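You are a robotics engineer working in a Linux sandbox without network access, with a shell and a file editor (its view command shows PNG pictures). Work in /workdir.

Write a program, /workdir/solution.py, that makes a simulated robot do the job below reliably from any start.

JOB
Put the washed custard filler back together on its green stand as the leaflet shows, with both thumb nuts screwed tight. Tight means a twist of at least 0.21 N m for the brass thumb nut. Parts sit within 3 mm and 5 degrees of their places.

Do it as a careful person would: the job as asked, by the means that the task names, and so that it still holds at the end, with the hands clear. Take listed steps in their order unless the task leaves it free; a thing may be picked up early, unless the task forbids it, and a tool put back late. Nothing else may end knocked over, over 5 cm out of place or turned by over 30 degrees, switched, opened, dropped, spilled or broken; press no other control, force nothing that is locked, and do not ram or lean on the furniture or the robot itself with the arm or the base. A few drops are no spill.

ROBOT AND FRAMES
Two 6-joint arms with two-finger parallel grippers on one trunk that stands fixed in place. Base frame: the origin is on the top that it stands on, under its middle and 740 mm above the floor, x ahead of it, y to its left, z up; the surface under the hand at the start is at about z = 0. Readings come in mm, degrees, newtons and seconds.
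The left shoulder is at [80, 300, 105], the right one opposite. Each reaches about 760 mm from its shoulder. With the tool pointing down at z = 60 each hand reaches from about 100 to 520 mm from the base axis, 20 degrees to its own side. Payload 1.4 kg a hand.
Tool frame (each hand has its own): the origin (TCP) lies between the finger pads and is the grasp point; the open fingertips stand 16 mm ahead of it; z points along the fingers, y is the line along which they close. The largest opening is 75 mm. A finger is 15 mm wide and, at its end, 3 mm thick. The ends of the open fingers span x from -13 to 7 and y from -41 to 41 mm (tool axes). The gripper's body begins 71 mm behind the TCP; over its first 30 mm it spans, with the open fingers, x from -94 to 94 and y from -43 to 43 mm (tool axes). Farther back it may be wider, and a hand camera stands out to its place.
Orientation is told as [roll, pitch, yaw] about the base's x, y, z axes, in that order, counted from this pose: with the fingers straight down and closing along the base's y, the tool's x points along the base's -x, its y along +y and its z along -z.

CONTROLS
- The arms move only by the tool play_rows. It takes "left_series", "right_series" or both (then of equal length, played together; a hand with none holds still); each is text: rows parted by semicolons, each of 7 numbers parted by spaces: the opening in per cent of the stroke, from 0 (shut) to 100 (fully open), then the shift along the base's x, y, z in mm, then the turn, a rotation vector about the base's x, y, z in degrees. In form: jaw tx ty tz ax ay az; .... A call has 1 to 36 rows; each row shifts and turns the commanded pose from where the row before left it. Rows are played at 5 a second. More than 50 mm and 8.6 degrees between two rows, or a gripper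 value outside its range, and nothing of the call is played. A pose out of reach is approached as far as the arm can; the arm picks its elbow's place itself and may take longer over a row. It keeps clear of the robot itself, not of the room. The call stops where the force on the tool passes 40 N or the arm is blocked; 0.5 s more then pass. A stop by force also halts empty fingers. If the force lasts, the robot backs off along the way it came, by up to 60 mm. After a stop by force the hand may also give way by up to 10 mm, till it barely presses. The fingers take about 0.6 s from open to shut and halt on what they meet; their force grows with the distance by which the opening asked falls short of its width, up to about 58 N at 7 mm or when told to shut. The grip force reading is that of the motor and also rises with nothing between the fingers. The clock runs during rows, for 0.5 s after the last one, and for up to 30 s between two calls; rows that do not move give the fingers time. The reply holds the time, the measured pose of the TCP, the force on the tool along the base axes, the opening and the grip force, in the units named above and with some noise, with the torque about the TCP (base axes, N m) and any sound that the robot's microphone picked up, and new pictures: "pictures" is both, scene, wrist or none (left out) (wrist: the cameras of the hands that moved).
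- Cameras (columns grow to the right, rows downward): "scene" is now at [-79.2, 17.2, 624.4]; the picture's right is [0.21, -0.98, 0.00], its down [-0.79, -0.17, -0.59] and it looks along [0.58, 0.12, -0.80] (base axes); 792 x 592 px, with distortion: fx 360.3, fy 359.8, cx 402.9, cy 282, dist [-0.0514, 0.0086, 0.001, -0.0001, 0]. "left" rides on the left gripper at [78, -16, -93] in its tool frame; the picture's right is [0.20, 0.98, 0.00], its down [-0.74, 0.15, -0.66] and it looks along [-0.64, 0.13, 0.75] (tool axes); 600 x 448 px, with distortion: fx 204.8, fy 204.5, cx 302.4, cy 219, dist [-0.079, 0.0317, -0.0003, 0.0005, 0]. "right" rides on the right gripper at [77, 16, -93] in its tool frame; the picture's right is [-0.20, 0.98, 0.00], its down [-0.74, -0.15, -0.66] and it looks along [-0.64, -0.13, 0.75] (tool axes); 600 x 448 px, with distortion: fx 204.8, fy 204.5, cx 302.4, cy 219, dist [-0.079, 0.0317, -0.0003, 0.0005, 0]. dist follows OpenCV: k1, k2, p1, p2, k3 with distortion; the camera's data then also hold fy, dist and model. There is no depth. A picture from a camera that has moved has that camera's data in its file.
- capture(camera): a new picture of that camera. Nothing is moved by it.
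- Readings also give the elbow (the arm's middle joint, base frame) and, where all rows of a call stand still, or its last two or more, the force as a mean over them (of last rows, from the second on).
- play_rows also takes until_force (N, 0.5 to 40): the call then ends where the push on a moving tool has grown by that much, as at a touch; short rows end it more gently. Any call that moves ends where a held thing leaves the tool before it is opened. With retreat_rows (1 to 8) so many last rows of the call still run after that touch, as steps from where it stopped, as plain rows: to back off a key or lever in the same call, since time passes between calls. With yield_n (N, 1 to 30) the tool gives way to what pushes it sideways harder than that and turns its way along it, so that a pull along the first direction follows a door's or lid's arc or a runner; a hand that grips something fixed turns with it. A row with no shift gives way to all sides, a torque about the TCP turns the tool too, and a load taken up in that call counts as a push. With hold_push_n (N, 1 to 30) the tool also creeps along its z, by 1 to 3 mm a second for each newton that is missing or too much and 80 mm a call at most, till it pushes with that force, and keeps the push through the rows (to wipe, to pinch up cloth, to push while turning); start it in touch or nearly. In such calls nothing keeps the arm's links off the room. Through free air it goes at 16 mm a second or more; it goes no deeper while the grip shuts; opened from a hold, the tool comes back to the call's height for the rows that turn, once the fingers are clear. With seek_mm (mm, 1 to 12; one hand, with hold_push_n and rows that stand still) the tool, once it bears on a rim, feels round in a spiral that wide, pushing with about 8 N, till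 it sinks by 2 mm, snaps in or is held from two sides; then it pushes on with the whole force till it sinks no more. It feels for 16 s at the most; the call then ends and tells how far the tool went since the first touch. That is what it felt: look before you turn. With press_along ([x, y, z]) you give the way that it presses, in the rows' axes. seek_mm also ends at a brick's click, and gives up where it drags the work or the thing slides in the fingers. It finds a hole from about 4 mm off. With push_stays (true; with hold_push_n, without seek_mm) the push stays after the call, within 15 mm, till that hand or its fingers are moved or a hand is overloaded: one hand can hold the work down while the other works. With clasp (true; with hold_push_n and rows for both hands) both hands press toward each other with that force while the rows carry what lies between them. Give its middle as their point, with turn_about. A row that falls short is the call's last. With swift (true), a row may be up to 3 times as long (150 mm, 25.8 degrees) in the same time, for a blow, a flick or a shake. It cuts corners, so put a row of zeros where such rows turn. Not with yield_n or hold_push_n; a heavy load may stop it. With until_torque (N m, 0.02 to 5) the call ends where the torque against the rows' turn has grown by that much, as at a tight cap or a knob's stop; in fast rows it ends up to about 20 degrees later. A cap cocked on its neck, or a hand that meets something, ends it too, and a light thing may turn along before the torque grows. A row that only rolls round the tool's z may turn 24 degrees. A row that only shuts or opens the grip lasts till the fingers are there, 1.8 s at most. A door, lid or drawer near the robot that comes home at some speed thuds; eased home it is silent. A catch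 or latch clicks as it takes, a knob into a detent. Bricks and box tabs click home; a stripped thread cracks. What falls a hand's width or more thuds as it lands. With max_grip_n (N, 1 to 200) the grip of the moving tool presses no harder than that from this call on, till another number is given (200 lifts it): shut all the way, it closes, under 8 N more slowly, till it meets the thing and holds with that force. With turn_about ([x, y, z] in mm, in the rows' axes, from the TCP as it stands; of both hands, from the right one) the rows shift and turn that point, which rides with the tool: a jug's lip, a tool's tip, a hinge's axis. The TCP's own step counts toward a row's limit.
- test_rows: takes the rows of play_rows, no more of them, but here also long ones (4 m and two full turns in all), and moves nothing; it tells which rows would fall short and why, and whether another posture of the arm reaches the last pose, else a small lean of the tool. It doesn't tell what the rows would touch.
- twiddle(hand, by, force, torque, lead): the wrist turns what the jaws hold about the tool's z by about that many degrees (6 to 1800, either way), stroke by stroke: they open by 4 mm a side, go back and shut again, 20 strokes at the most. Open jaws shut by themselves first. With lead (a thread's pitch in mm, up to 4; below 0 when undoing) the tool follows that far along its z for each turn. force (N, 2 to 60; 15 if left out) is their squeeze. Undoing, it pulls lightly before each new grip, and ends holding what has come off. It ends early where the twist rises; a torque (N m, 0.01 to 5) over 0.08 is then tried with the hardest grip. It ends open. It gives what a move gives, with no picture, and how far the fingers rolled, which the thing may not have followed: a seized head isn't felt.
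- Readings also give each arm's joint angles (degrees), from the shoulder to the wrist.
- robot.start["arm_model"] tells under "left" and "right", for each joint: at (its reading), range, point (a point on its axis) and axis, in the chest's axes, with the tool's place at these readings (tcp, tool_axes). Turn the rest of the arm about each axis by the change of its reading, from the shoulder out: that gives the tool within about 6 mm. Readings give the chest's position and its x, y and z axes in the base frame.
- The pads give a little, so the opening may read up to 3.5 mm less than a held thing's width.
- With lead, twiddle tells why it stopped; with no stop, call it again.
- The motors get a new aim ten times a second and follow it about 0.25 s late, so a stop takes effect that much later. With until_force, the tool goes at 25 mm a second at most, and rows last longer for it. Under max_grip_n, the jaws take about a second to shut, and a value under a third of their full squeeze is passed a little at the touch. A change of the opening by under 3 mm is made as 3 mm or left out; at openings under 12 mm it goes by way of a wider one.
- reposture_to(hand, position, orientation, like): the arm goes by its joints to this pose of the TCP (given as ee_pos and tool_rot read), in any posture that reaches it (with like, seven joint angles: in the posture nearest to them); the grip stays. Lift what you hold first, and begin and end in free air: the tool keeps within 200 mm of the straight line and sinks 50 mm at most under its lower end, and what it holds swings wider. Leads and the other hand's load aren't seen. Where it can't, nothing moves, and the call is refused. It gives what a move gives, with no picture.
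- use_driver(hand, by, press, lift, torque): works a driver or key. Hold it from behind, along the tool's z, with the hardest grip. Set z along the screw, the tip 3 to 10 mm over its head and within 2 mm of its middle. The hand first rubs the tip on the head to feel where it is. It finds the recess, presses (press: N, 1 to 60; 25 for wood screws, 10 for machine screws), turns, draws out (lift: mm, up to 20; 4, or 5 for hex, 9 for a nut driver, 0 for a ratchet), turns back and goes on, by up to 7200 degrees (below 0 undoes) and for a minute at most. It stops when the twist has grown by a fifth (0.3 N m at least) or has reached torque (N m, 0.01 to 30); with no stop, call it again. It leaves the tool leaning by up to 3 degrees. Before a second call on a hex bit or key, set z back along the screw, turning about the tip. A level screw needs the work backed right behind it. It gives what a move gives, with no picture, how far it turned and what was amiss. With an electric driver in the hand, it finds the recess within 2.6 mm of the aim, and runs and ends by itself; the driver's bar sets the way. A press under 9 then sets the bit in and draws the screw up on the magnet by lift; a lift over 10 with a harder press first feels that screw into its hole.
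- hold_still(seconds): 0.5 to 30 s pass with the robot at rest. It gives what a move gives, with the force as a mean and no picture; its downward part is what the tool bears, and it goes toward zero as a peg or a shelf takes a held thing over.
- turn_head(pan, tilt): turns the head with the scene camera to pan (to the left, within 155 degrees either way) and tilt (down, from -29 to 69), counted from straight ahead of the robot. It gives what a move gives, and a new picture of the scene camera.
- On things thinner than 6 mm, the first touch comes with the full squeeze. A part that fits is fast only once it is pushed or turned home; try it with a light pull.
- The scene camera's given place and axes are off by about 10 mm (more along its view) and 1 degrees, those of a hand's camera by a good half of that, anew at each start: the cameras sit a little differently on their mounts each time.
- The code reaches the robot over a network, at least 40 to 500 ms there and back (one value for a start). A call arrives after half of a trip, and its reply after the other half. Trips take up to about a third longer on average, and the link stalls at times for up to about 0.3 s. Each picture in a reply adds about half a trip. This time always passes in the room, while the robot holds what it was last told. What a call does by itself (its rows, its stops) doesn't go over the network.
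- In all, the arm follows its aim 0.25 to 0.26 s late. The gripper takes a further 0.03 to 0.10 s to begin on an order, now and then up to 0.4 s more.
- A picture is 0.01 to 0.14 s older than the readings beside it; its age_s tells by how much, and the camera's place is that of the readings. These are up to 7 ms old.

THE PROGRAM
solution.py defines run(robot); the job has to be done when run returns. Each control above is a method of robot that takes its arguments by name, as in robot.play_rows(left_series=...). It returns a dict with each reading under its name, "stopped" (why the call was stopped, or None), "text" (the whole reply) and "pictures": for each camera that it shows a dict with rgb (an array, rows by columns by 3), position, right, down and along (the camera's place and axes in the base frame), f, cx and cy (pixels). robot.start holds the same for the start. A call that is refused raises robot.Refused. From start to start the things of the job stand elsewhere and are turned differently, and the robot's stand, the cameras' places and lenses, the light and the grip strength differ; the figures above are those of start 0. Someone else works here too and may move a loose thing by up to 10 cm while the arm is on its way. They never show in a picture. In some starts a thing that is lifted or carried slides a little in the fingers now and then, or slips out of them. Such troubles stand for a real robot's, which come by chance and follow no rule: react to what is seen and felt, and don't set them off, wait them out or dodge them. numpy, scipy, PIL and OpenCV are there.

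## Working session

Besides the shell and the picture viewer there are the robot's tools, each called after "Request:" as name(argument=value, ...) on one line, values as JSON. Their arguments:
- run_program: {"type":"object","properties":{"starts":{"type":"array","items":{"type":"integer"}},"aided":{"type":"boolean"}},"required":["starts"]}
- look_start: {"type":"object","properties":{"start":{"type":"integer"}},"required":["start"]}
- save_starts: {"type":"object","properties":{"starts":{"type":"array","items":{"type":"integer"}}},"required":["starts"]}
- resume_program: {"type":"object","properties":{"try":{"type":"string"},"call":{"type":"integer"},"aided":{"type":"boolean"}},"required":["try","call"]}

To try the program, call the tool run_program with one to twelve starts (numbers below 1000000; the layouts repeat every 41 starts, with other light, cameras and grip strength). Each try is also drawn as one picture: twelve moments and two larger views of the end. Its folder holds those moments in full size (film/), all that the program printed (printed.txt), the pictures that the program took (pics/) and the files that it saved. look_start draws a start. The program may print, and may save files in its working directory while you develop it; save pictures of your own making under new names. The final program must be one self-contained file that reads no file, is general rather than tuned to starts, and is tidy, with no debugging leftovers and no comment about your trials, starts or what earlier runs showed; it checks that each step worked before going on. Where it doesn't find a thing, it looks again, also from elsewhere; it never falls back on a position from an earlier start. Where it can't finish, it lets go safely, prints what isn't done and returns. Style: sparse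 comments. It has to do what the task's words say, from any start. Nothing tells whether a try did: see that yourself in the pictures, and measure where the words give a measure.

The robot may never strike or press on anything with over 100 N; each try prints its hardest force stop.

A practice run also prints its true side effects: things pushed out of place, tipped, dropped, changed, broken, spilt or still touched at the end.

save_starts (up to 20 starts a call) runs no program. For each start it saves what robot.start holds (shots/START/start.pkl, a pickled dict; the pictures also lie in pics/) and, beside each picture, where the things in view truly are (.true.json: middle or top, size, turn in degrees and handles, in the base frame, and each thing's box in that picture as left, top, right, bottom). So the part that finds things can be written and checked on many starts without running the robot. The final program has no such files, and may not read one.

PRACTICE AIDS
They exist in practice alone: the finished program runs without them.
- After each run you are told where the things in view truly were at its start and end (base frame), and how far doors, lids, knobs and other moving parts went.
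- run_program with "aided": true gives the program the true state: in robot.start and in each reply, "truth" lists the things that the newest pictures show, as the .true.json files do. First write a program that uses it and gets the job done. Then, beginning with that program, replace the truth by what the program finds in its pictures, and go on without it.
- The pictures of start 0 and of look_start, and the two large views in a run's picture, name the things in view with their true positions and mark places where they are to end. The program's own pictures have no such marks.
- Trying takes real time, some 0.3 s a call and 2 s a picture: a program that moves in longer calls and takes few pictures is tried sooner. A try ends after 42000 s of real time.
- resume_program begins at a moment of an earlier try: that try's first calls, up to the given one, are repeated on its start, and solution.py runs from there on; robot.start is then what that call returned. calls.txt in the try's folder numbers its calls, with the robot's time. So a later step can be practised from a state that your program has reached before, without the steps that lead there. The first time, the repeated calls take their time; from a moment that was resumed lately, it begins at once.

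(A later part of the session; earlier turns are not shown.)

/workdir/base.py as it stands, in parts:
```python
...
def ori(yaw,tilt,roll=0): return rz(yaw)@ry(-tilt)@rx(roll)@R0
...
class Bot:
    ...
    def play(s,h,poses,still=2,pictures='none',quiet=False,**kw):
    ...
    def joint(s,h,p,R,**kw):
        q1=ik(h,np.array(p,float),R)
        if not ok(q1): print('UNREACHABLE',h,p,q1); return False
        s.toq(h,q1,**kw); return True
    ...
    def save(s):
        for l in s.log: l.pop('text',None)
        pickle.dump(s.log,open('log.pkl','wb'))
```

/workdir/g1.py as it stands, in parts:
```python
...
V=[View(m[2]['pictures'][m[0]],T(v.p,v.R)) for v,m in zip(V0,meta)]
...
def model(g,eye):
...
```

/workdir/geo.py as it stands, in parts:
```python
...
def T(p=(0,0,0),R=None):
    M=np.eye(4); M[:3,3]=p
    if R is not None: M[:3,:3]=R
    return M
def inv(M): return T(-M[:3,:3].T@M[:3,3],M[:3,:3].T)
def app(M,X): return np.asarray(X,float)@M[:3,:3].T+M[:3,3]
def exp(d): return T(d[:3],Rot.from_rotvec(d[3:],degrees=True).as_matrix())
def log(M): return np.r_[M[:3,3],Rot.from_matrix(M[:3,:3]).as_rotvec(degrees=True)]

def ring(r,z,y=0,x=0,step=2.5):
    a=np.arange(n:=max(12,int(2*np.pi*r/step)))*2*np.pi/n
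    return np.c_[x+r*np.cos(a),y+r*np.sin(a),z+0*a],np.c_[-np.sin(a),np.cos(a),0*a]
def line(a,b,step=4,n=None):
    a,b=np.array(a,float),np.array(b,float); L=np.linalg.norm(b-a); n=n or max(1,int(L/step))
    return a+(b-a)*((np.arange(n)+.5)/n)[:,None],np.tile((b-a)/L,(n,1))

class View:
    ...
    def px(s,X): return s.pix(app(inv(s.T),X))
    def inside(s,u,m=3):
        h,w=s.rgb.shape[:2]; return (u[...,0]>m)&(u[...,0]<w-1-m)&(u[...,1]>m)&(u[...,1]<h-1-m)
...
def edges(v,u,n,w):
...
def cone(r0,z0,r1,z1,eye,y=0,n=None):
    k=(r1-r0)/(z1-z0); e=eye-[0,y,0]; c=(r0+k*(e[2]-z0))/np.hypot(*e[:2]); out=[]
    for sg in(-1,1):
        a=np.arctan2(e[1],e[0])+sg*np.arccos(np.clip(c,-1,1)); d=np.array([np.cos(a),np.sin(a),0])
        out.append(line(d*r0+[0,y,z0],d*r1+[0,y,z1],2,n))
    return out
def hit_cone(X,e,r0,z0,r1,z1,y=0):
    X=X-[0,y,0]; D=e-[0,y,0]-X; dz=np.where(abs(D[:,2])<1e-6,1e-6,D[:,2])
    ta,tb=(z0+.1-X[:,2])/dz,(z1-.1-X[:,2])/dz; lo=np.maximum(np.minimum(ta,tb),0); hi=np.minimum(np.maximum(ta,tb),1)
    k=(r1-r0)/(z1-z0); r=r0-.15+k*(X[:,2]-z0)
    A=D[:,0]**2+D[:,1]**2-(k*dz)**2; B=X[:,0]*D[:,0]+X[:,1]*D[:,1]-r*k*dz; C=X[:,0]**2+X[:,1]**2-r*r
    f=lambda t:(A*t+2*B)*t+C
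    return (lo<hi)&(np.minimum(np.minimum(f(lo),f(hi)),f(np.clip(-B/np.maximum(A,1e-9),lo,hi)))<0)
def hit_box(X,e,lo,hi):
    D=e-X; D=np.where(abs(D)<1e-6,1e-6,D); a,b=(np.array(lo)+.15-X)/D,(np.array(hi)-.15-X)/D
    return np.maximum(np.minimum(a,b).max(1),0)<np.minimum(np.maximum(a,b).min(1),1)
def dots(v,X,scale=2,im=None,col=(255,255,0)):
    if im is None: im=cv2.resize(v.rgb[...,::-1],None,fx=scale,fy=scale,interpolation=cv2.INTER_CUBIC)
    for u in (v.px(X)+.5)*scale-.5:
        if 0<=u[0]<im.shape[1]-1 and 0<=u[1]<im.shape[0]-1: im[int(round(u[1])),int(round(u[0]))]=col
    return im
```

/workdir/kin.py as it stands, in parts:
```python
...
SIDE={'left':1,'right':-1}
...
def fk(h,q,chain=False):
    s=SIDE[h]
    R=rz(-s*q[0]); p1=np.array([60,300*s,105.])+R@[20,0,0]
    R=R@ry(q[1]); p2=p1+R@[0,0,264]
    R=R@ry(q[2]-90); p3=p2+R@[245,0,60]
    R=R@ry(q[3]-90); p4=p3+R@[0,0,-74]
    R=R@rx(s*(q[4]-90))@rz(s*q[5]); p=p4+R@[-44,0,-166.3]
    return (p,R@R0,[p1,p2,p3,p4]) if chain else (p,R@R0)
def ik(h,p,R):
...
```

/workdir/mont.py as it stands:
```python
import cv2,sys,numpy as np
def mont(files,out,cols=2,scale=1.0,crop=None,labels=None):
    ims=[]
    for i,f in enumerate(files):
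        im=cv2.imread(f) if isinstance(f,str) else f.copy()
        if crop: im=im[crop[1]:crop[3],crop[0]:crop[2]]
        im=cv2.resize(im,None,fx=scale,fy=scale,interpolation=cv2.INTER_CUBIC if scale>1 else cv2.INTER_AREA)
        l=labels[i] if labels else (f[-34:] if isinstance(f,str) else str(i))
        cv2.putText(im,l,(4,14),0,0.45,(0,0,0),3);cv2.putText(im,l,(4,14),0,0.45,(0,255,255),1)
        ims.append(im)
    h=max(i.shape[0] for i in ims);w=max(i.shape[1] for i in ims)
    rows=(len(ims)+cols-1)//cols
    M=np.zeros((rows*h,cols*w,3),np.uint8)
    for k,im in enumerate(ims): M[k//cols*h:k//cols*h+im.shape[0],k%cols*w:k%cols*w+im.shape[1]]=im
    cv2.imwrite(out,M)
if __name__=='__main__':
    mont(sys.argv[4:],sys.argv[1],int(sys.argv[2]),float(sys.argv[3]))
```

View /tmp/a.png

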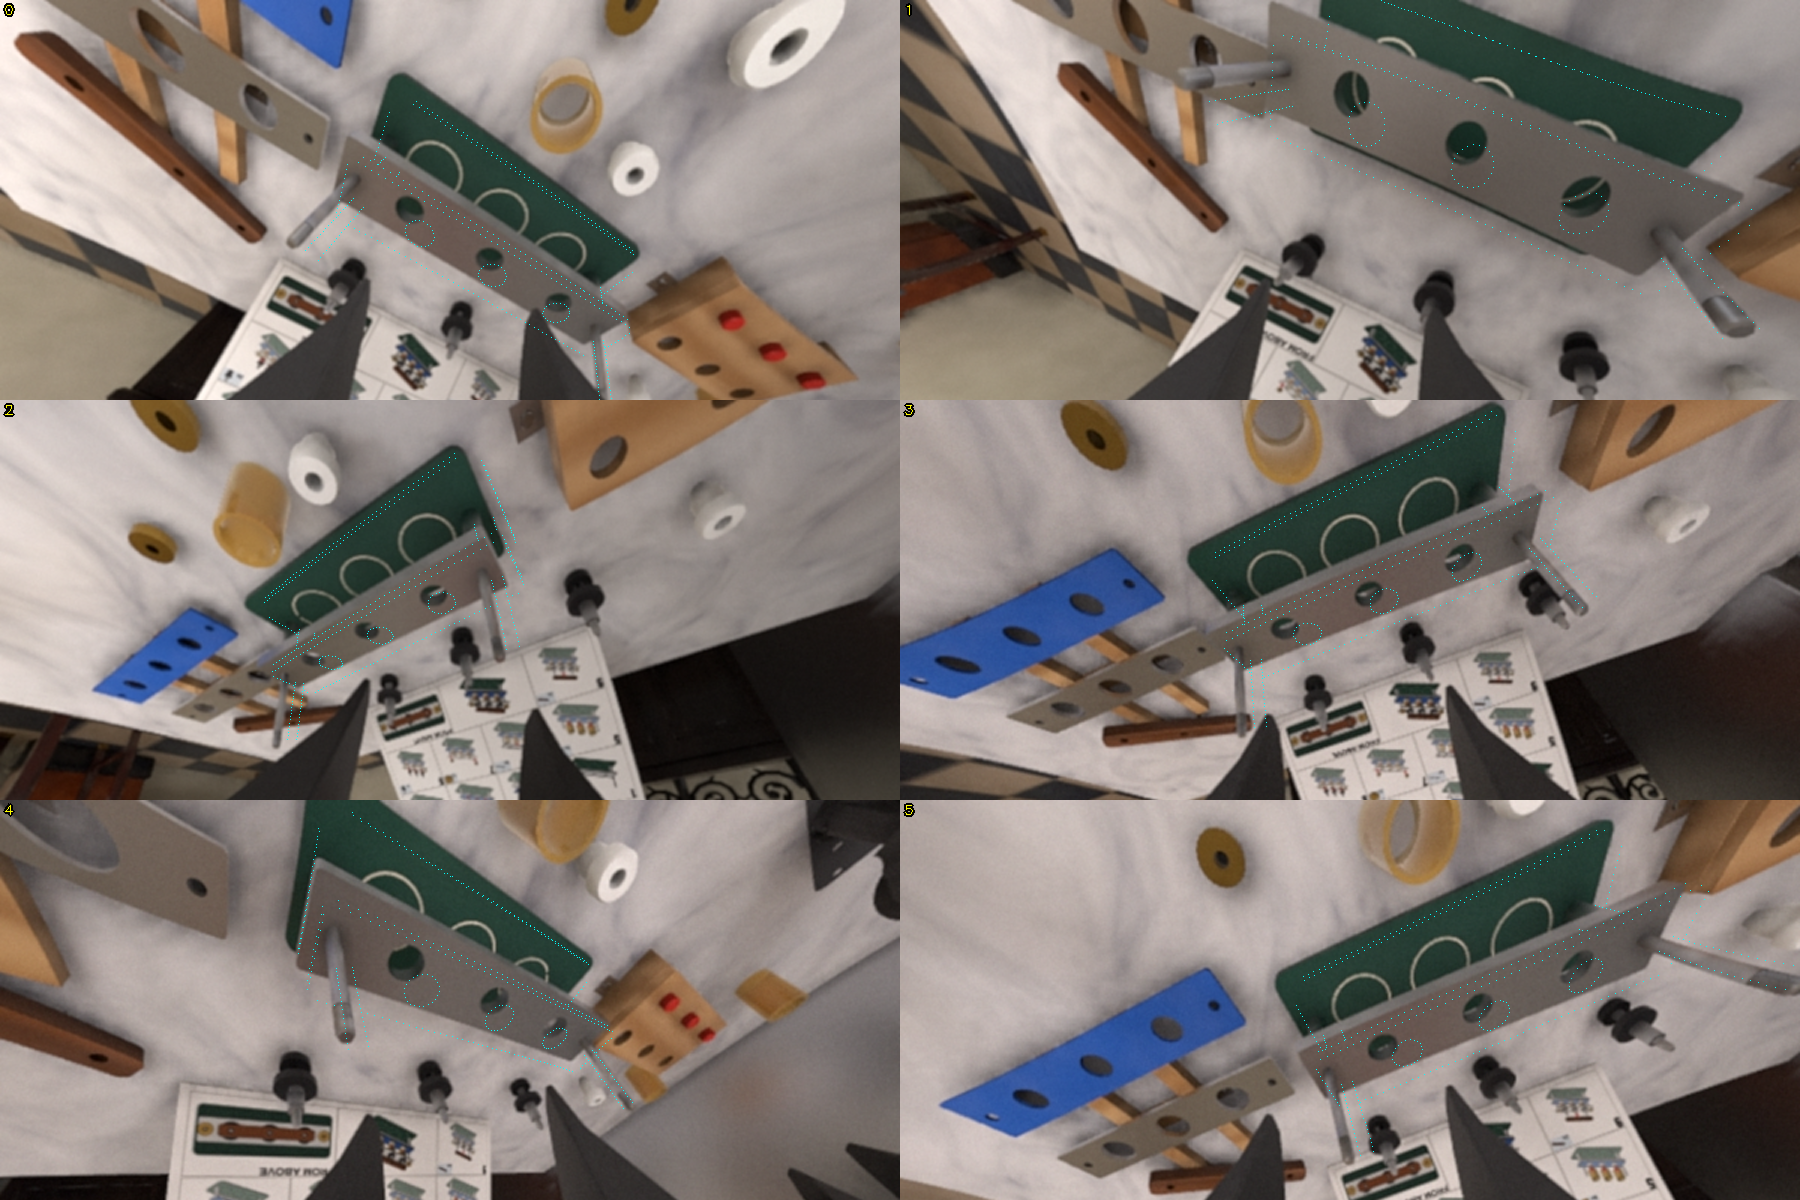

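```bash
cd /workdir; cat > g2.py <<'E'
from g1 import *
obs={'h0':[(3,410,208),(12,451,93),(30,384,228),(36,405,163),(41,482,247)],'h1':[(3,489,258),(12,566,142),(30,468,194),(36,494,200),(41,578,207)],
'h2':[(3,558,303),(12,686,196),(30,560,157),(36,553,228),(41,676,165)],'t0':[(3,293,243),(12,283,79),(30,341,335),(36,345,238),(41,447,358)],'t1':[(12,838,330),(30,684,208)],
'b0':[(3,352,181),(12,385,68),(30,339,250),(36,334,132),(41,430,272)],'b1':[(12,764,240),(30,622,139)]}
Pt={}
for k,o in obs.items():
    s=least_squares(lambda X:np.concatenate([V[i].px(X)-(np.array([a,b])+.5)/1.5+.5 for i,a,b in o]),[315,50,84.]);Pt[k]=s.x;print(k,s.x,np.abs(s.fun).max())
base=[v.T.copy() for v in V]
def pose(i,x):
    M=base[i].copy();M[:3,3]=(M[:3,3]-[315,50,84])*(1+x[6]/100);return T([0,0,84])@exp(x[:6])@M
mod={'h0':[0,-70,84],'h1':[0,0,84],'h2':[0,70,84],'t0':[0,-120,166],'t1':[0,120,166],'b0':[0,-120,84],'b1':[0,120,84]}
s=least_squares(lambda x:np.concatenate([app(T([0,0,84])@exp(x[:6]),(Pt[k]-[315,50,84])*(1+x[6]/100))-mod[k] for k in mod]),np.zeros(7));print(s.x,s.fun.reshape(-1,3))
x=np.r_[s.x,g0];x[7+9]=120
for w in(6,6,4,4,3,2,2):
    M=[]
    for i,v in enumerate(V):
        v.T=pose(i,x);X,D,ok=model(x[7:],v.T[:3,3]);u=v.px(X);n=(v.px(X+.1*D)-u)[:,::-1]*[1,-1];n/=np.linalg.norm(n,axis=1,keepdims=True)+1e-9
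        ok&=v.inside(u,8)&(app(inv(v.T),X)[:,2]>30)&~((u[:,1]>195)&(abs(u[:,0]-300)<190));t,g=edges(v,u[ok],n[ok],w)
        M.append((ok,n[ok],u[ok]+t[:,None]*n[ok],g/(g+8)))
    def f(x):
        o=[]
        for i,(v,(ok,n,u,g)) in enumerate(zip(V,M)):
            v.T=pose(i,x);o.append(g*((v.px(model(x[7:],v.T[:3,3])[0][ok])-u)*n).sum(1))
        return np.r_[np.concatenate(o),.05*(x[7:]-g0),100*(x[7+6]-55),100*(x[7+7]-140)]
    for it in range(3):
        r=f(x);
        if it==0:J=np.array([(f(x+1e-3*e)-r)/1e-3 for e in np.eye(len(x))]).T
        W=1/np.sqrt(1+(r/(w/6))**2);W[-2:]=1;x=x-np.linalg.lstsq(J*W[:,None],r*W,rcond=None)[0]
    print(w,x[:7],dict(zip(names,x[7:].round(2).tolist())),np.median(abs(r)))
for i,v in enumerate(V): v.T=T([315,50,0])@pose(i,x)
pickle.dump((V,[m[:2] for m in meta]),open('views0b.pkl','wb'))
ims=[]
for i in(12,30,36,41):
    v=V[i];X,D,ok=model(x[7:],v.T[:3,3]-[315,50,0]);ims.append(dots(v,X[ok]+[315,50,0],2)[:480,300:1200])
mont(ims,'/tmp/a.png',2,1)
E
python3 g2.py
```

```text
h0 [303.35 -35.81  78.57] 0.7033372117875274
h1 [305.26  40.25  79.11] 0.6591183379822212
h2 [307.92 116.95  77.8 ] 0.9611372542028676
t0 [304.53 -81.17 165.54] 1.7616817609888926
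t1 [311.88 164.92 163.84] 0.03812300673871505
b0 [301.98 -80.64  82.14] 2.2339262222386225
b1 [311.16 165.14  83.48] 0.8164552530738547
[ 8.37  8.64  4.    0.11 -1.52  1.89 -3.41] [[ 0.   -4.56 -1.66]
 [-0.59 -1.07 -0.99]
 [-0.44  3.06 -2.07]
 [ 0.36  1.49  0.28]
 [-0.36 -0.7  -0.82]
 [ 0.03  2.1   1.69]
 [ 1.   -0.32  3.57]]
6 [ 8.44  9.42  5.55  0.04 -0.95  1.6  -1.75] {'sw': 26.55, 'sl': 140.36, 'sz': 84.28, 'st': 13.94, 'hr': 11.13, 'hp': 74.66, 'bw': 54.99, 'bl': 140.0, 'bz': 9.33, 'sp': 120.06, 'sr': 3.88, 'top': 160.3, 'cr': 27.0, 'pr': 9.12} 0.3145897399404598
6 [ 8.69  9.7  -1.97  0.04 -1.12  1.54 -0.68] {'sw': 26.71, 'sl': 141.89, 'sz': 76.93, 'st': 14.33, 'hr': 11.42, 'hp': 75.44, 'bw': 55.01, 'bl': 140.0, 'bz': 1.23, 'sp': 121.17, 'sr': 3.89, 'top': 160.35, 'cr': 27.0, 'pr': 8.9} 0.21673541414255287
4 [ 8.71  9.76 -1.2   0.09 -1.13  1.55 -0.36] {'sw': 26.77, 'sl': 142.51, 'sz': 77.68, 'st': 14.43, 'hr': 11.48, 'hp': 75.66, 'bw': 55.01, 'bl': 140.0, 'bz': 1.13, 'sp': 121.53, 'sr': 3.92, 'top': 160.26, 'cr': 27.0, 'pr': 8.92} 0.20776180828824553
4 [ 8.71  9.78 -0.75  0.11 -1.1   1.56 -0.22] {'sw': 26.8, 'sl': 142.87, 'sz': 78.11, 'st': 14.47, 'hr': 11.5, 'hp': 75.76, 'bw': 55.01, 'bl': 140.0, 'bz': 0.9, 'sp': 121.69, 'sr': 3.92, 'top': 160.28, 'cr': 27.0, 'pr': 8.94} 0.20296636327321718
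3 [ 8.69  9.79 -0.31  0.11 -1.06  1.56 -0.12] {'sw': 26.82, 'sl': 143.1, 'sz': 78.5, 'st': 14.51, 'hr': 11.51, 'hp': 75.84, 'bw': 55.0, 'bl': 140.0, 'bz': 0.57, 'sp': 121.81, 'sr': 3.93, 'top': 160.23, 'cr': 27.0, 'pr': 8.99} 0.19283303452056788
2 [ 8.69  9.8   0.22  0.11 -1.05  1.56  0.05] {'sw': 26.86, 'sl': 143.43, 'sz': 79.0, 'st': 14.56, 'hr': 11.54, 'hp': 75.98, 'bw': 55.0, 'bl': 140.0, 'bz': 0.23, 'sp': 122.02, 'sr': 3.95, 'top': 160.13, 'cr': 27.0, 'pr': 9.01} 0.18016955023247574
2 [ 8.7   9.82  0.58  0.11 -1.05  1.56  0.2 ] {'sw': 26.9, 'sl': 143.72, 'sz': 79.35, 'st': 14.58, 'hr': 11.56, 'hp': 76.09, 'bw': 55.0, 'bl': 140.0, 'bz': 0.05, 'sp': 122.2, 'sr': 3.95, 'top': 160.12, 'cr': 27.0, 'pr': 9.02} 0.1767902092062911
```

View /tmp/a.png

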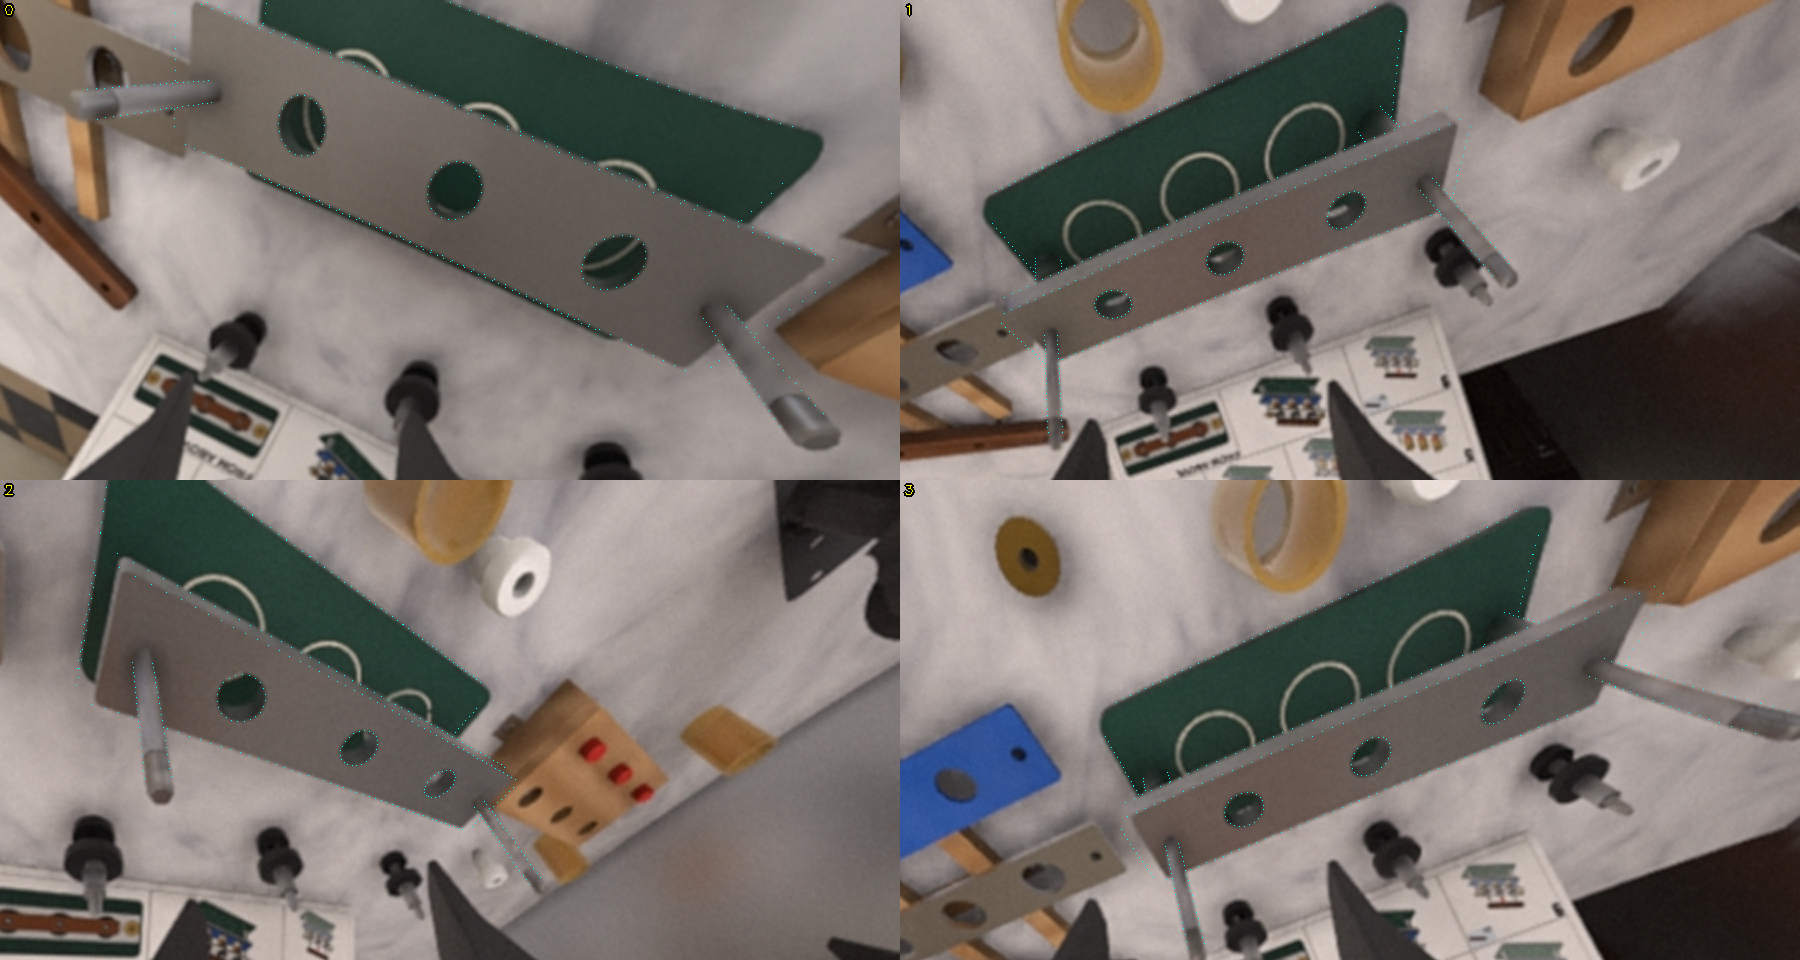

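```bash
cd /workdir; cat > g3.py <<'E'
import pickle
from geo import *; from mont import mont
np.set_printoptions(precision=2,suppress=True,linewidth=200)
V,meta=pickle.load(open('views0b.pkl','rb'))
G=dict(sw=26,sl=136,sz=84,st=14,hr=11.2,hp=74,bw=55,bl=140,bz=8,sp=119,sr=3.9,pr=9,pp=119,gr=12.5,gs=4.5,cr=17,cs=4.5,gw=26,gl=136,cw=26,cl=136,vr=9,top=168,tr=2.5,wr=26)
names=list(G);g0=np.array(list(G.values()),float)
def model(g,eye):
    sw,sl,sz,st,hr,hp,bw,bl,bz,sp,sr,pr,pp,gr,gs,cr,cs,gw,gl,cw,cl,vr,top,tr,wr=g; C=[]
    rg=lambda r,z,y,x=0,n=24:ring(r,z,y,x,step=2*np.pi*r/n-1e-6)
    for z in(sz,sz-st):
        for s in(-1,1): C+=[line([s*sw,-sl+4,z],[s*sw,sl-4,z],n=40),line([-sw+4,s*sl,z],[sw-4,s*sl,z],n=12)]
    for z in(bz,0):
        for s in(-1,1): C+=[line([s*bw,-bl+14,z],[s*bw,bl-14,z],n=40),line([-bw+14,s*bl,z],[bw-14,s*bl,z],n=20)]
    for y in(-hp,0,hp): C+=[rg(hr,sz,y),rg(gr,20,y-310,-60),rg(cr,22,y-310,30)]
    for y in(-1,1): C+=cone(sr,sz+2,sr,160,eye,y*sp,20)+cone(pr,bz+2,pr,sz-st-2,eye,y*pp,15)+[rg(gs,20,y*sp-310,-60,12),rg(cs,22,y*sp-310,30,12),rg(tr,top,y*sp,0,12)]
    for x,z,w,l in[(-60,20,gw,gl),(30,22,cw,cl)]:
        for s in(-1,1): C+=[line([x+s*w,-310-l+6,z],[x+s*w,-310+l-6,z],n=30),line([x-w+6,-310+s*l,z],[x+w-6,-310+s*l,z],n=10)]
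    for y in(230,300,370): C+=[rg(vr,59,y,-70,12)]
    X=np.vstack([c[0] for c in C]);D=np.vstack([c[1] for c in C])
    hid=hit_box(X,eye,[-sw,-sl,sz-st],[sw,sl,sz])|hit_box(X,eye,[-bw,-bl,0],[bw,bl,bz])
    for y in(-1,1): hid|=hit_cone(X,eye,sr,sz,sr,164,y*sp)|hit_cone(X,eye,pr,bz,pr,sz-st,y*pp)
    return X,D,~hid
base=[v.T.copy() for v in V]
def pose(i,x):
    M=base[i].copy();M[:3,3]=(M[:3,3]-[315,50,79.35])*(1+x[6]/100);return T([0,0,84])@exp(x[:6])@M
x=np.r_[np.zeros(7),g0];x[6]=-2.7
for w in(5,5,4,4,3,3,2,2,2):
    M=[]
    for i,v in enumerate(V):
        v.T=pose(i,x);X,D,ok=model(x[7:],v.T[:3,3]);u=v.px(X);n=(v.px(X+.1*D)-u)[:,::-1]*[1,-1];n/=np.linalg.norm(n,axis=1,keepdims=True)+1e-9
        ok&=v.inside(u,8)&(app(inv(v.T),X)[:,2]>30)&~((u[:,1]>195)&(abs(u[:,0]-300)<190));t,g=edges(v,u[ok],n[ok],w)
        M.append((ok,n[ok],u[ok]+t[:,None]*n[ok],g/(g+8)))
    def f(x):
        o=[]
        for i,(v,(ok,n,u,g)) in enumerate(zip(V,M)):
            v.T=pose(i,x);o.append(g*((v.px(model(x[7:],v.T[:3,3])[0][ok])-u)*n).sum(1))
        return np.r_[np.concatenate(o),.3*(x[7:]-g0)]
    r=f(x);J=np.array([(f(x+1e-3*e)-r)/1e-3 for e in np.eye(len(x))]).T;d=np.zeros(len(x))
    for it in range(10):
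        W=1/np.sqrt(1+((r+J@d)/(w/6))**2);d=-np.linalg.lstsq(J*W[:,None],r*W,rcond=None)[0]
    x=x+d
    if w in(4,2):print(w,x[:7],dict(zip(names,x[7:].round(1).tolist())),np.median(abs(r)))
for i,v in enumerate(V): v.T=T([315,50,0])@pose(i,x)
pickle.dump((V,meta),open('views0c.pkl','wb'))
ims=[]
for i in(20,30,36,41):
    v=V[i];X,D,ok=model(x[7:],v.T[:3,3]-[315,50,0]);ims.append(dots(v,X[ok]+[315,50,0],2)[:480,0:900])
mont(ims,'/tmp/a.png',2,1)
E
time python3 g3.py
```

```text
4 [ 0.16  0.06 -3.33  0.07 -0.34  0.02  0.16] {'sw': 27.0, 'sl': 136.4, 'sz': 80.9, 'st': 14.4, 'hr': 11.6, 'hp': 76.2, 'bw': 54.4, 'bl': 140.3, 'bz': 1.2, 'sp': 122.4, 'sr': 3.9, 'pr': 8.8, 'pp': 122.5, 'gr': 11.5, 'gs': 4.1, 'cr': 15.2, 'cs': 3.9, 'gw': 26.5, 'gl': 135.7, 'cw': 27.4, 'cl': 136.0, 'vr': 8.7, 'top': 168.4, 'tr': 3.2, 'wr': 26.0} 0.2382893727466421
4 [ 0.15  0.05 -3.36  0.07 -0.32  0.02  0.15] {'sw': 27.0, 'sl': 136.4, 'sz': 80.8, 'st': 14.4, 'hr': 11.6, 'hp': 76.2, 'bw': 54.4, 'bl': 140.3, 'bz': 1.2, 'sp': 122.4, 'sr': 3.9, 'pr': 8.8, 'pp': 122.5, 'gr': 11.5, 'gs': 4.1, 'cr': 15.3, 'cs': 3.9, 'gw': 26.5, 'gl': 135.7, 'cw': 27.3, 'cl': 136.0, 'vr': 8.6, 'top': 168.5, 'tr': 3.2, 'wr': 26.0} 0.23101253279508555
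2 [ 0.01  0.02 -3.7   0.06  0.01  0.02 -0.05] {'sw': 26.9, 'sl': 136.1, 'sz': 80.3, 'st': 14.6, 'hr': 11.5, 'hp': 76.0, 'bw': 54.7, 'bl': 139.7, 'bz': 0.1, 'sp': 122.1, 'sr': 4.0, 'pr': 8.9, 'pp': 122.3, 'gr': 11.5, 'gs': 4.1, 'cr': 16.3, 'cs': 4.1, 'gw': 26.2, 'gl': 135.7, 'cw': 25.8, 'cl': 135.9, 'vr': 8.4, 'top': 168.5, 'tr': 3.0, 'wr': 26.0} 0.19325818259400196
2 [ 0.01  0.02 -3.7   0.06  0.02  0.01 -0.05] {'sw': 26.9, 'sl': 136.1, 'sz': 80.3, 'st': 14.6, 'hr': 11.5, 'hp': 76.0, 'bw': 54.7, 'bl': 139.7, 'bz': -0.0, 'sp': 122.1, 'sr': 4.0, 'pr': 8.9, 'pp': 122.3, 'gr': 11.5, 'gs': 4.1, 'cr': 16.4, 'cs': 4.1, 'gw': 26.2, 'gl': 135.8, 'cw': 25.8, 'cl': 135.9, 'vr': 8.4, 'top': 168.5, 'tr': 3.0, 'wr': 26.0} 0.17467903839101812
2 [ 0.01  0.02 -3.71  0.06  0.02  0.01 -0.05] {'sw': 26.9, 'sl': 136.1, 'sz': 80.3, 'st': 14.6, 'hr': 11.5, 'hp': 76.0, 'bw': 54.7, 'bl': 139.6, 'bz': 0.0, 'sp': 122.1, 'sr': 4.0, 'pr': 8.9, 'pp': 122.3, 'gr': 11.5, 'gs': 4.1, 'cr': 16.4, 'cs': 4.1, 'gw': 26.2, 'gl': 135.8, 'cw': 25.8, 'cl': 135.9, 'vr': 8.4, 'top': 168.5, 'tr': 2.9, 'wr': 26.0} 0.17354344377331365
real	0m29.809s
user	0m29.306s
sys	0m0.487s
```

View /tmp/a.png

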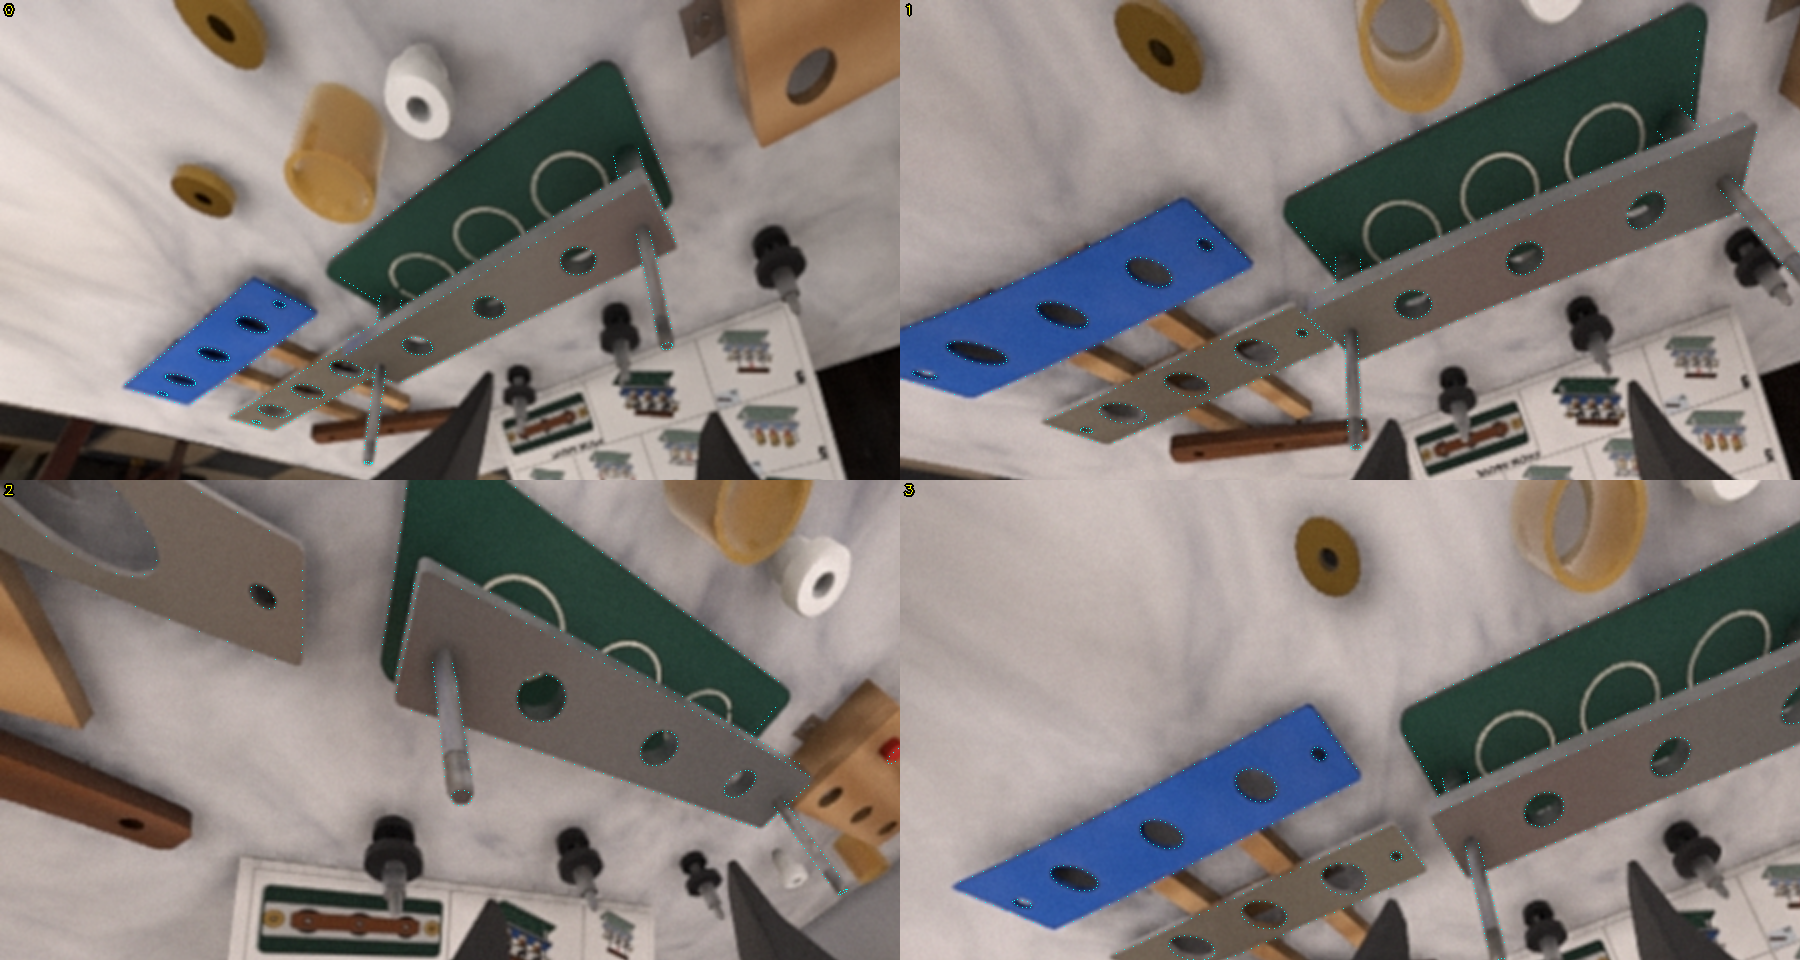

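```bash
cd /workdir
cat > solution.py <<'E'
import sys; sys.path.insert(0,'/workdir')
from base import *
DB=np.array([.35,1.05,1.2,.9,.65,.85])
def run(robot):
    b=Bot(robot); rng=np.random.default_rng(1)
    print(robot.test_rows(left_series='100 0 0 0 0 0 0;100 0 0 200 0 0 0'))
    data=[]
    def both(Q,still):
        kw={}
        for h in Q:
            rows=[]
            for q in Q[h]+[Q[h][-1]]*still:
                p,R=fk(h,q); p0,Ra=b.cmd[h]
                rows.append(' '.join('%.4f'%x for x in np.r_[100,p-p0,Rot.from_matrix(R@Ra.T).as_rotvec(degrees=True)])); b.cmd[h]=(p,R)
            kw[h+'_series']=';'.join(rows)
        b.last=robot.play_rows(**kw)
    for pose,(r,z,t) in enumerate([(300,230,30),(440,230,35)]):
        for h in SIDE: b.joint(h,[60+r,300*SIDE[h],z],ori(0,t),quiet=True)
        q0={h:ik(h,*b.cmd[h]) for h in SIDE}
        for n,back in[(2,1.),(5,1.),(10,1.),(5,.4)]:
            for k in range(8):
                d=np.array([1,1,1,-1,1,1])*(1 if k<4 else -1); Q={};tg={}
                for h in SIDE:
                    tg[h]=q0[h]+rng.uniform(-.3,.3,6); a=tg[h]-d*(DB+back); e=tg[h]+d*DB
                    Q[h]=[a,a,a,tg[h]-d*back+d*DB*.7]+[e-d*(back+.3*DB)*(1-(i+1)/n) for i in range(n)]
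                    Q[h]=[(ik(h,*b.cmd[h])+a)/2]+Q[h]
                both(Q,1)
                for h in SIDE: data.append((pose,n,back,k,h,d,ik(h,*b.pose(h))-tg[h]))
    pickle.dump(data,open('fr.pkl','wb'))
    for h in SIDE:
        b.joint(h,[450,330*SIDE[h],130],ori(-25*SIDE[h],50),quiet=True) if 0 else None
    b.joint('left',[400,330,240],ori(0,25),quiet=True)
    b.joint('right',[330,-330,200],ori(-45,20,25),quiet=True)
    for j in(100,66,33,0):
        b.jaw['right']=j; b.play('right',[],still=4,pictures='wrist')
    b.jaw['right']=100
    b.joint('right',[300,-100,260],ori(60,30),quiet=True)
    b.joint('left',[330,70,225],ori(-10,20),quiet=True); b.last=robot.capture(camera='right'); b.log.append(b.last)
    b.joint('left',[330,70,225],ori(-90,30),quiet=True); b.last=robot.capture(camera='right'); b.log.append(b.last)
    b.joint('left',[330,70,235],ori(-50,30),quiet=True); b.last=robot.capture(camera='right'); b.log.append(b.last)
    b.joint('left',[330,70,215],ori(20,15,-25),quiet=True); b.last=robot.capture(camera='right'); b.log.append(b.last)
    print(b.last.keys())
    print(robot.turn_head(pan=0,tilt=45)['pictures']['scene']['position'])
    b.save()
E
```

```text
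(no output)
```

Request:
run_program(starts=[0])

```text
start 0: the program ran to its end; ended at 237 s after 85 calls; force stops 0; side effects: none; picture: runs/008_start0/film.png
truly, at the start (base frame, mm): custard filler stand middle [315.0, 50.0, 84.0], turned -90.0 degrees; white nozzle middle [408.0, 368.0, 26.0], turned 17.0 degrees; white nozzle middle [209.0, 99.0, 26.0], turned -172.0 degrees; white nozzle middle [131.0, 104.0, 26.0], turned -152.0 degrees; blue gasket middle [255.0, -260.0, 18.0], turned -90.0 degrees; red valve middle [245.0, 420.0, 42.0], turned -90.0 degrees; red valve middle [245.0, 350.0, 42.0], turned -90.0 degrees; red valve middle [245.0, 280.0, 42.0], turned -90.0 degrees; amber barrel middle [355.0, 473.0, 31.0], turned 30.0 degrees; amber barrel middle [208.0, 32.0, 31.0], turned 175.0 degrees; amber barrel middle [167.0, 487.0, 31.0], turned -76.0 degrees; clamp plate middle [345.0, -260.0, 19.0], turned -90.0 degrees; wooden push bar middle [460.0, -266.0, 21.0], turned 52.0 degrees; black piston middle [490.0, -60.0, 44.0], turned -4.0 degrees; black piston middle [452.0, 250.0, 44.0], turned -57.0 degrees; black piston middle [461.0, 91.0, 44.0], turned 20.0 degrees
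truly, at the end (base frame, mm): custard filler stand middle [315.0, 50.0, 84.0], turned -90.0 degrees; white nozzle middle [408.0, 368.0, 26.0], turned 17.0 degrees; white nozzle middle [209.0, 99.0, 26.0], turned -172.0 degrees; white nozzle middle [131.0, 104.0, 26.0], turned -152.0 degrees; blue gasket middle [255.0, -260.0, 18.0], turned -90.0 degrees; red valve middle [245.0, 420.0, 42.0], turned -90.0 degrees; red valve middle [245.0, 350.0, 42.0], turned -90.0 degrees; red valve middle [245.0, 280.0, 42.0], turned -90.0 degrees; amber barrel middle [355.0, 473.0, 31.0], turned 30.0 degrees; amber barrel middle [208.0, 32.0, 31.0], turned 175.0 degrees; amber barrel middle [167.0, 487.0, 31.0], turned -76.0 degrees; clamp plate middle [345.0, -260.0, 19.0], turned -90.0 degrees; wooden push bar middle [460.0, -266.0, 21.0], turned 52.0 degrees; black piston middle [490.0, -60.0, 44.0], turned -4.0 degrees; black piston middle [452.0, 250.0, 44.0], turned -57.0 degrees; black piston middle [461.0, 91.0, 44.0], turned 20.0 degrees
{'stopped': None, 'text': 'left hand would fall short: row 2 (row 2: joint 4 at its end (1 is at the shoulder); short by 157.0 mm and 0.0 degrees; no clear posture reaches the last pose from here)', 'left hand would fall short': 'row 2 (row 2: joint 4 at its end (1 is at the shoulder); short by 157.0 mm and 0.0 degrees; no clear posture reaches the last pose from here)', 'pictures': {}}
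212.1 r cmd [ 330. -330.  200.] dp [ 1.1 -0.4 -0.9] dq [ 0.5  0.8 -0.6  0.4  0.8 -0.2] F [0.8, -1.4, 1.0] op 75.0  
214.0 r cmd [ 330. -330.  200.] dp [ 1.8 -0.6 -1.3] dq [ 0.5  0.8 -0.5  0.1  0.8 -0.1] F [1.5, -0.3, 2.3] op 50.0  
216.0 r cmd [ 330. -330.  200.] dp [ 1.8 -0.6 -1.5] dq [ 0.5  0.8 -0.5  0.1  0.8 -0.1] F [0.1, 0.6, 0.4] op 25.1  
217.8 r cmd [ 330. -330.  200.] dp [ 1.7 -0.6 -1.3] dq [ 0.5  0.8 -0.5  0.1  0.7 -0.1] F [2.8, 0.1, 2.0] op 0.0  
dict_keys(['stopped', 'text', 'taken', 'pictures'])
[-68.   -0.1 637.5]
```

```bash
cd /workdir; python3 - <<'E'
import pickle,numpy as np
np.set_printoptions(precision=2,suppress=True,linewidth=200)
D=pickle.load(open('runs/008_start0/fr.pkl','rb'))
for h in('left','right'):
  for pose in(0,1):
    for n,back in[(2,1.),(5,1.),(10,1.),(5,.4)]:
        o=[]
        for s in(0,1):
            a=np.array([d[6] for d in D if d[:3]==(pose,n,back) and d[4]==h and d[3]//4==s]);o+=[a.mean(0),a.std(0)]
        print(h[0],pose,n,back,o[0],o[2],'sd',(o[1]+o[3])/2)
E
python3 - <<'E'
import pickle,cv2
from geo import *; from mont import mont
L=[l for l in pickle.load(open('runs/008_start0/log.pkl','rb')) if l['pictures']]
ims=[l['pictures']['right']['rgb'][...,::-1] for l in L]
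g=lambda im:(255*(im/255.)**.6).astype(np.uint8)
mont([g(i) for i in ims[4:]],'/tmp/a.png',2,1.4)
E
```

```text
l 0 2 1.0 [-0.11  0.26  0.74 -0.16 -0.21  0.26] [-0.03 -0.34 -0.14 -0.01  0.02 -0.34] sd [0.08 0.12 0.14 0.16 0.14 0.09]
l 0 5 1.0 [ 0.04  0.36  0.45 -0.07  0.02  0.35] [ 0.08 -0.11 -0.42  0.41  0.09 -0.19] sd [0.11 0.16 0.22 0.14 0.16 0.14]
l 0 10 1.0 [-0.12  0.38  0.34 -0.02 -0.17  0.34] [ 0.   -0.26 -0.62  0.49  0.03 -0.27] sd [0.21 0.12 0.12 0.08 0.21 0.23]
l 0 5 0.4 [-0.    0.49  0.51 -0.13 -0.15  0.24] [ 0.09 -0.03 -0.27  0.14  0.09 -0.18] sd [0.07 0.12 0.12 0.15 0.11 0.2 ]
l 1 2 1.0 [ 0.01 -0.09  1.16 -0.61 -0.17  0.31] [-0.04  0.43 -0.35  0.12 -0.06 -0.38] sd [0.12 0.23 0.36 0.23 0.14 0.08]
l 1 5 1.0 [-0.04  0.09  0.86 -0.41 -0.11  0.33] [ 0.04  0.62 -0.49  0.12  0.12 -0.24] sd [0.05 0.18 0.35 0.21 0.1  0.12]
l 1 10 1.0 [-0.08  0.27  0.6  -0.19 -0.23  0.21] [ 0.02  0.62 -0.78  0.45 -0.01 -0.27] sd [0.06 0.19 0.26 0.2  0.15 0.14]
l 1 5 0.4 [-0.05  0.34  0.65 -0.36 -0.08  0.3 ] [-0.12  0.8  -0.83  0.46 -0.2  -0.4 ] sd [0.09 0.11 0.22 0.13 0.11 0.16]
r 0 2 1.0 [-0.1   0.31  0.55 -0.25 -0.2   0.1 ] [ 0.02 -0.2  -0.16  0.17  0.06 -0.12] sd [0.15 0.13 0.14 0.14 0.15 0.1 ]
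r 0 5 1.0 [-0.02  0.45  0.37 -0.24 -0.13  0.11] [-0.04  0.14 -0.5   0.47 -0.13 -0.19] sd [0.07 0.06 0.07 0.08 0.03 0.07]
r 0 10 1.0 [-0.13  0.16  0.57 -0.28 -0.14  0.17] [-0.27  0.03 -0.49  0.44 -0.29 -0.2 ] sd [0.07 0.06 0.14 0.11 0.09 0.14]
r 0 5 0.4 [ 0.13  0.31  0.52 -0.23 -0.05  0.22] [-0.12  0.03 -0.38  0.31 -0.17 -0.15] sd [0.1  0.1  0.15 0.13 0.12 0.08]
r 1 2 1.0 [-0.05  0.08  0.96 -0.45 -0.13  0.14] [-0.1   0.42  0.01 -0.05 -0.06 -0.11] sd [0.06 0.28 0.39 0.24 0.13 0.07]
r 1 5 1.0 [-0.09 -0.09  1.08 -0.71 -0.12  0.26] [-0.04  0.38 -0.15  0.02 -0.01 -0.22] sd [0.08 0.2  0.27 0.2  0.07 0.08]
r 1 10 1.0 [-0.11  0.15  0.79 -0.42 -0.08  0.27] [-0.12  0.72 -0.78  0.41 -0.09 -0.24] sd [0.07 0.25 0.3  0.13 0.12 0.15]
r 1 5 0.4 [-0.07  0.14  1.09 -0.67 -0.07  0.11] [-0.18  0.78 -1.32  0.74 -0.16 -0.16] sd [0.06 0.22 0.36 0.24 0.09 0.07]
```

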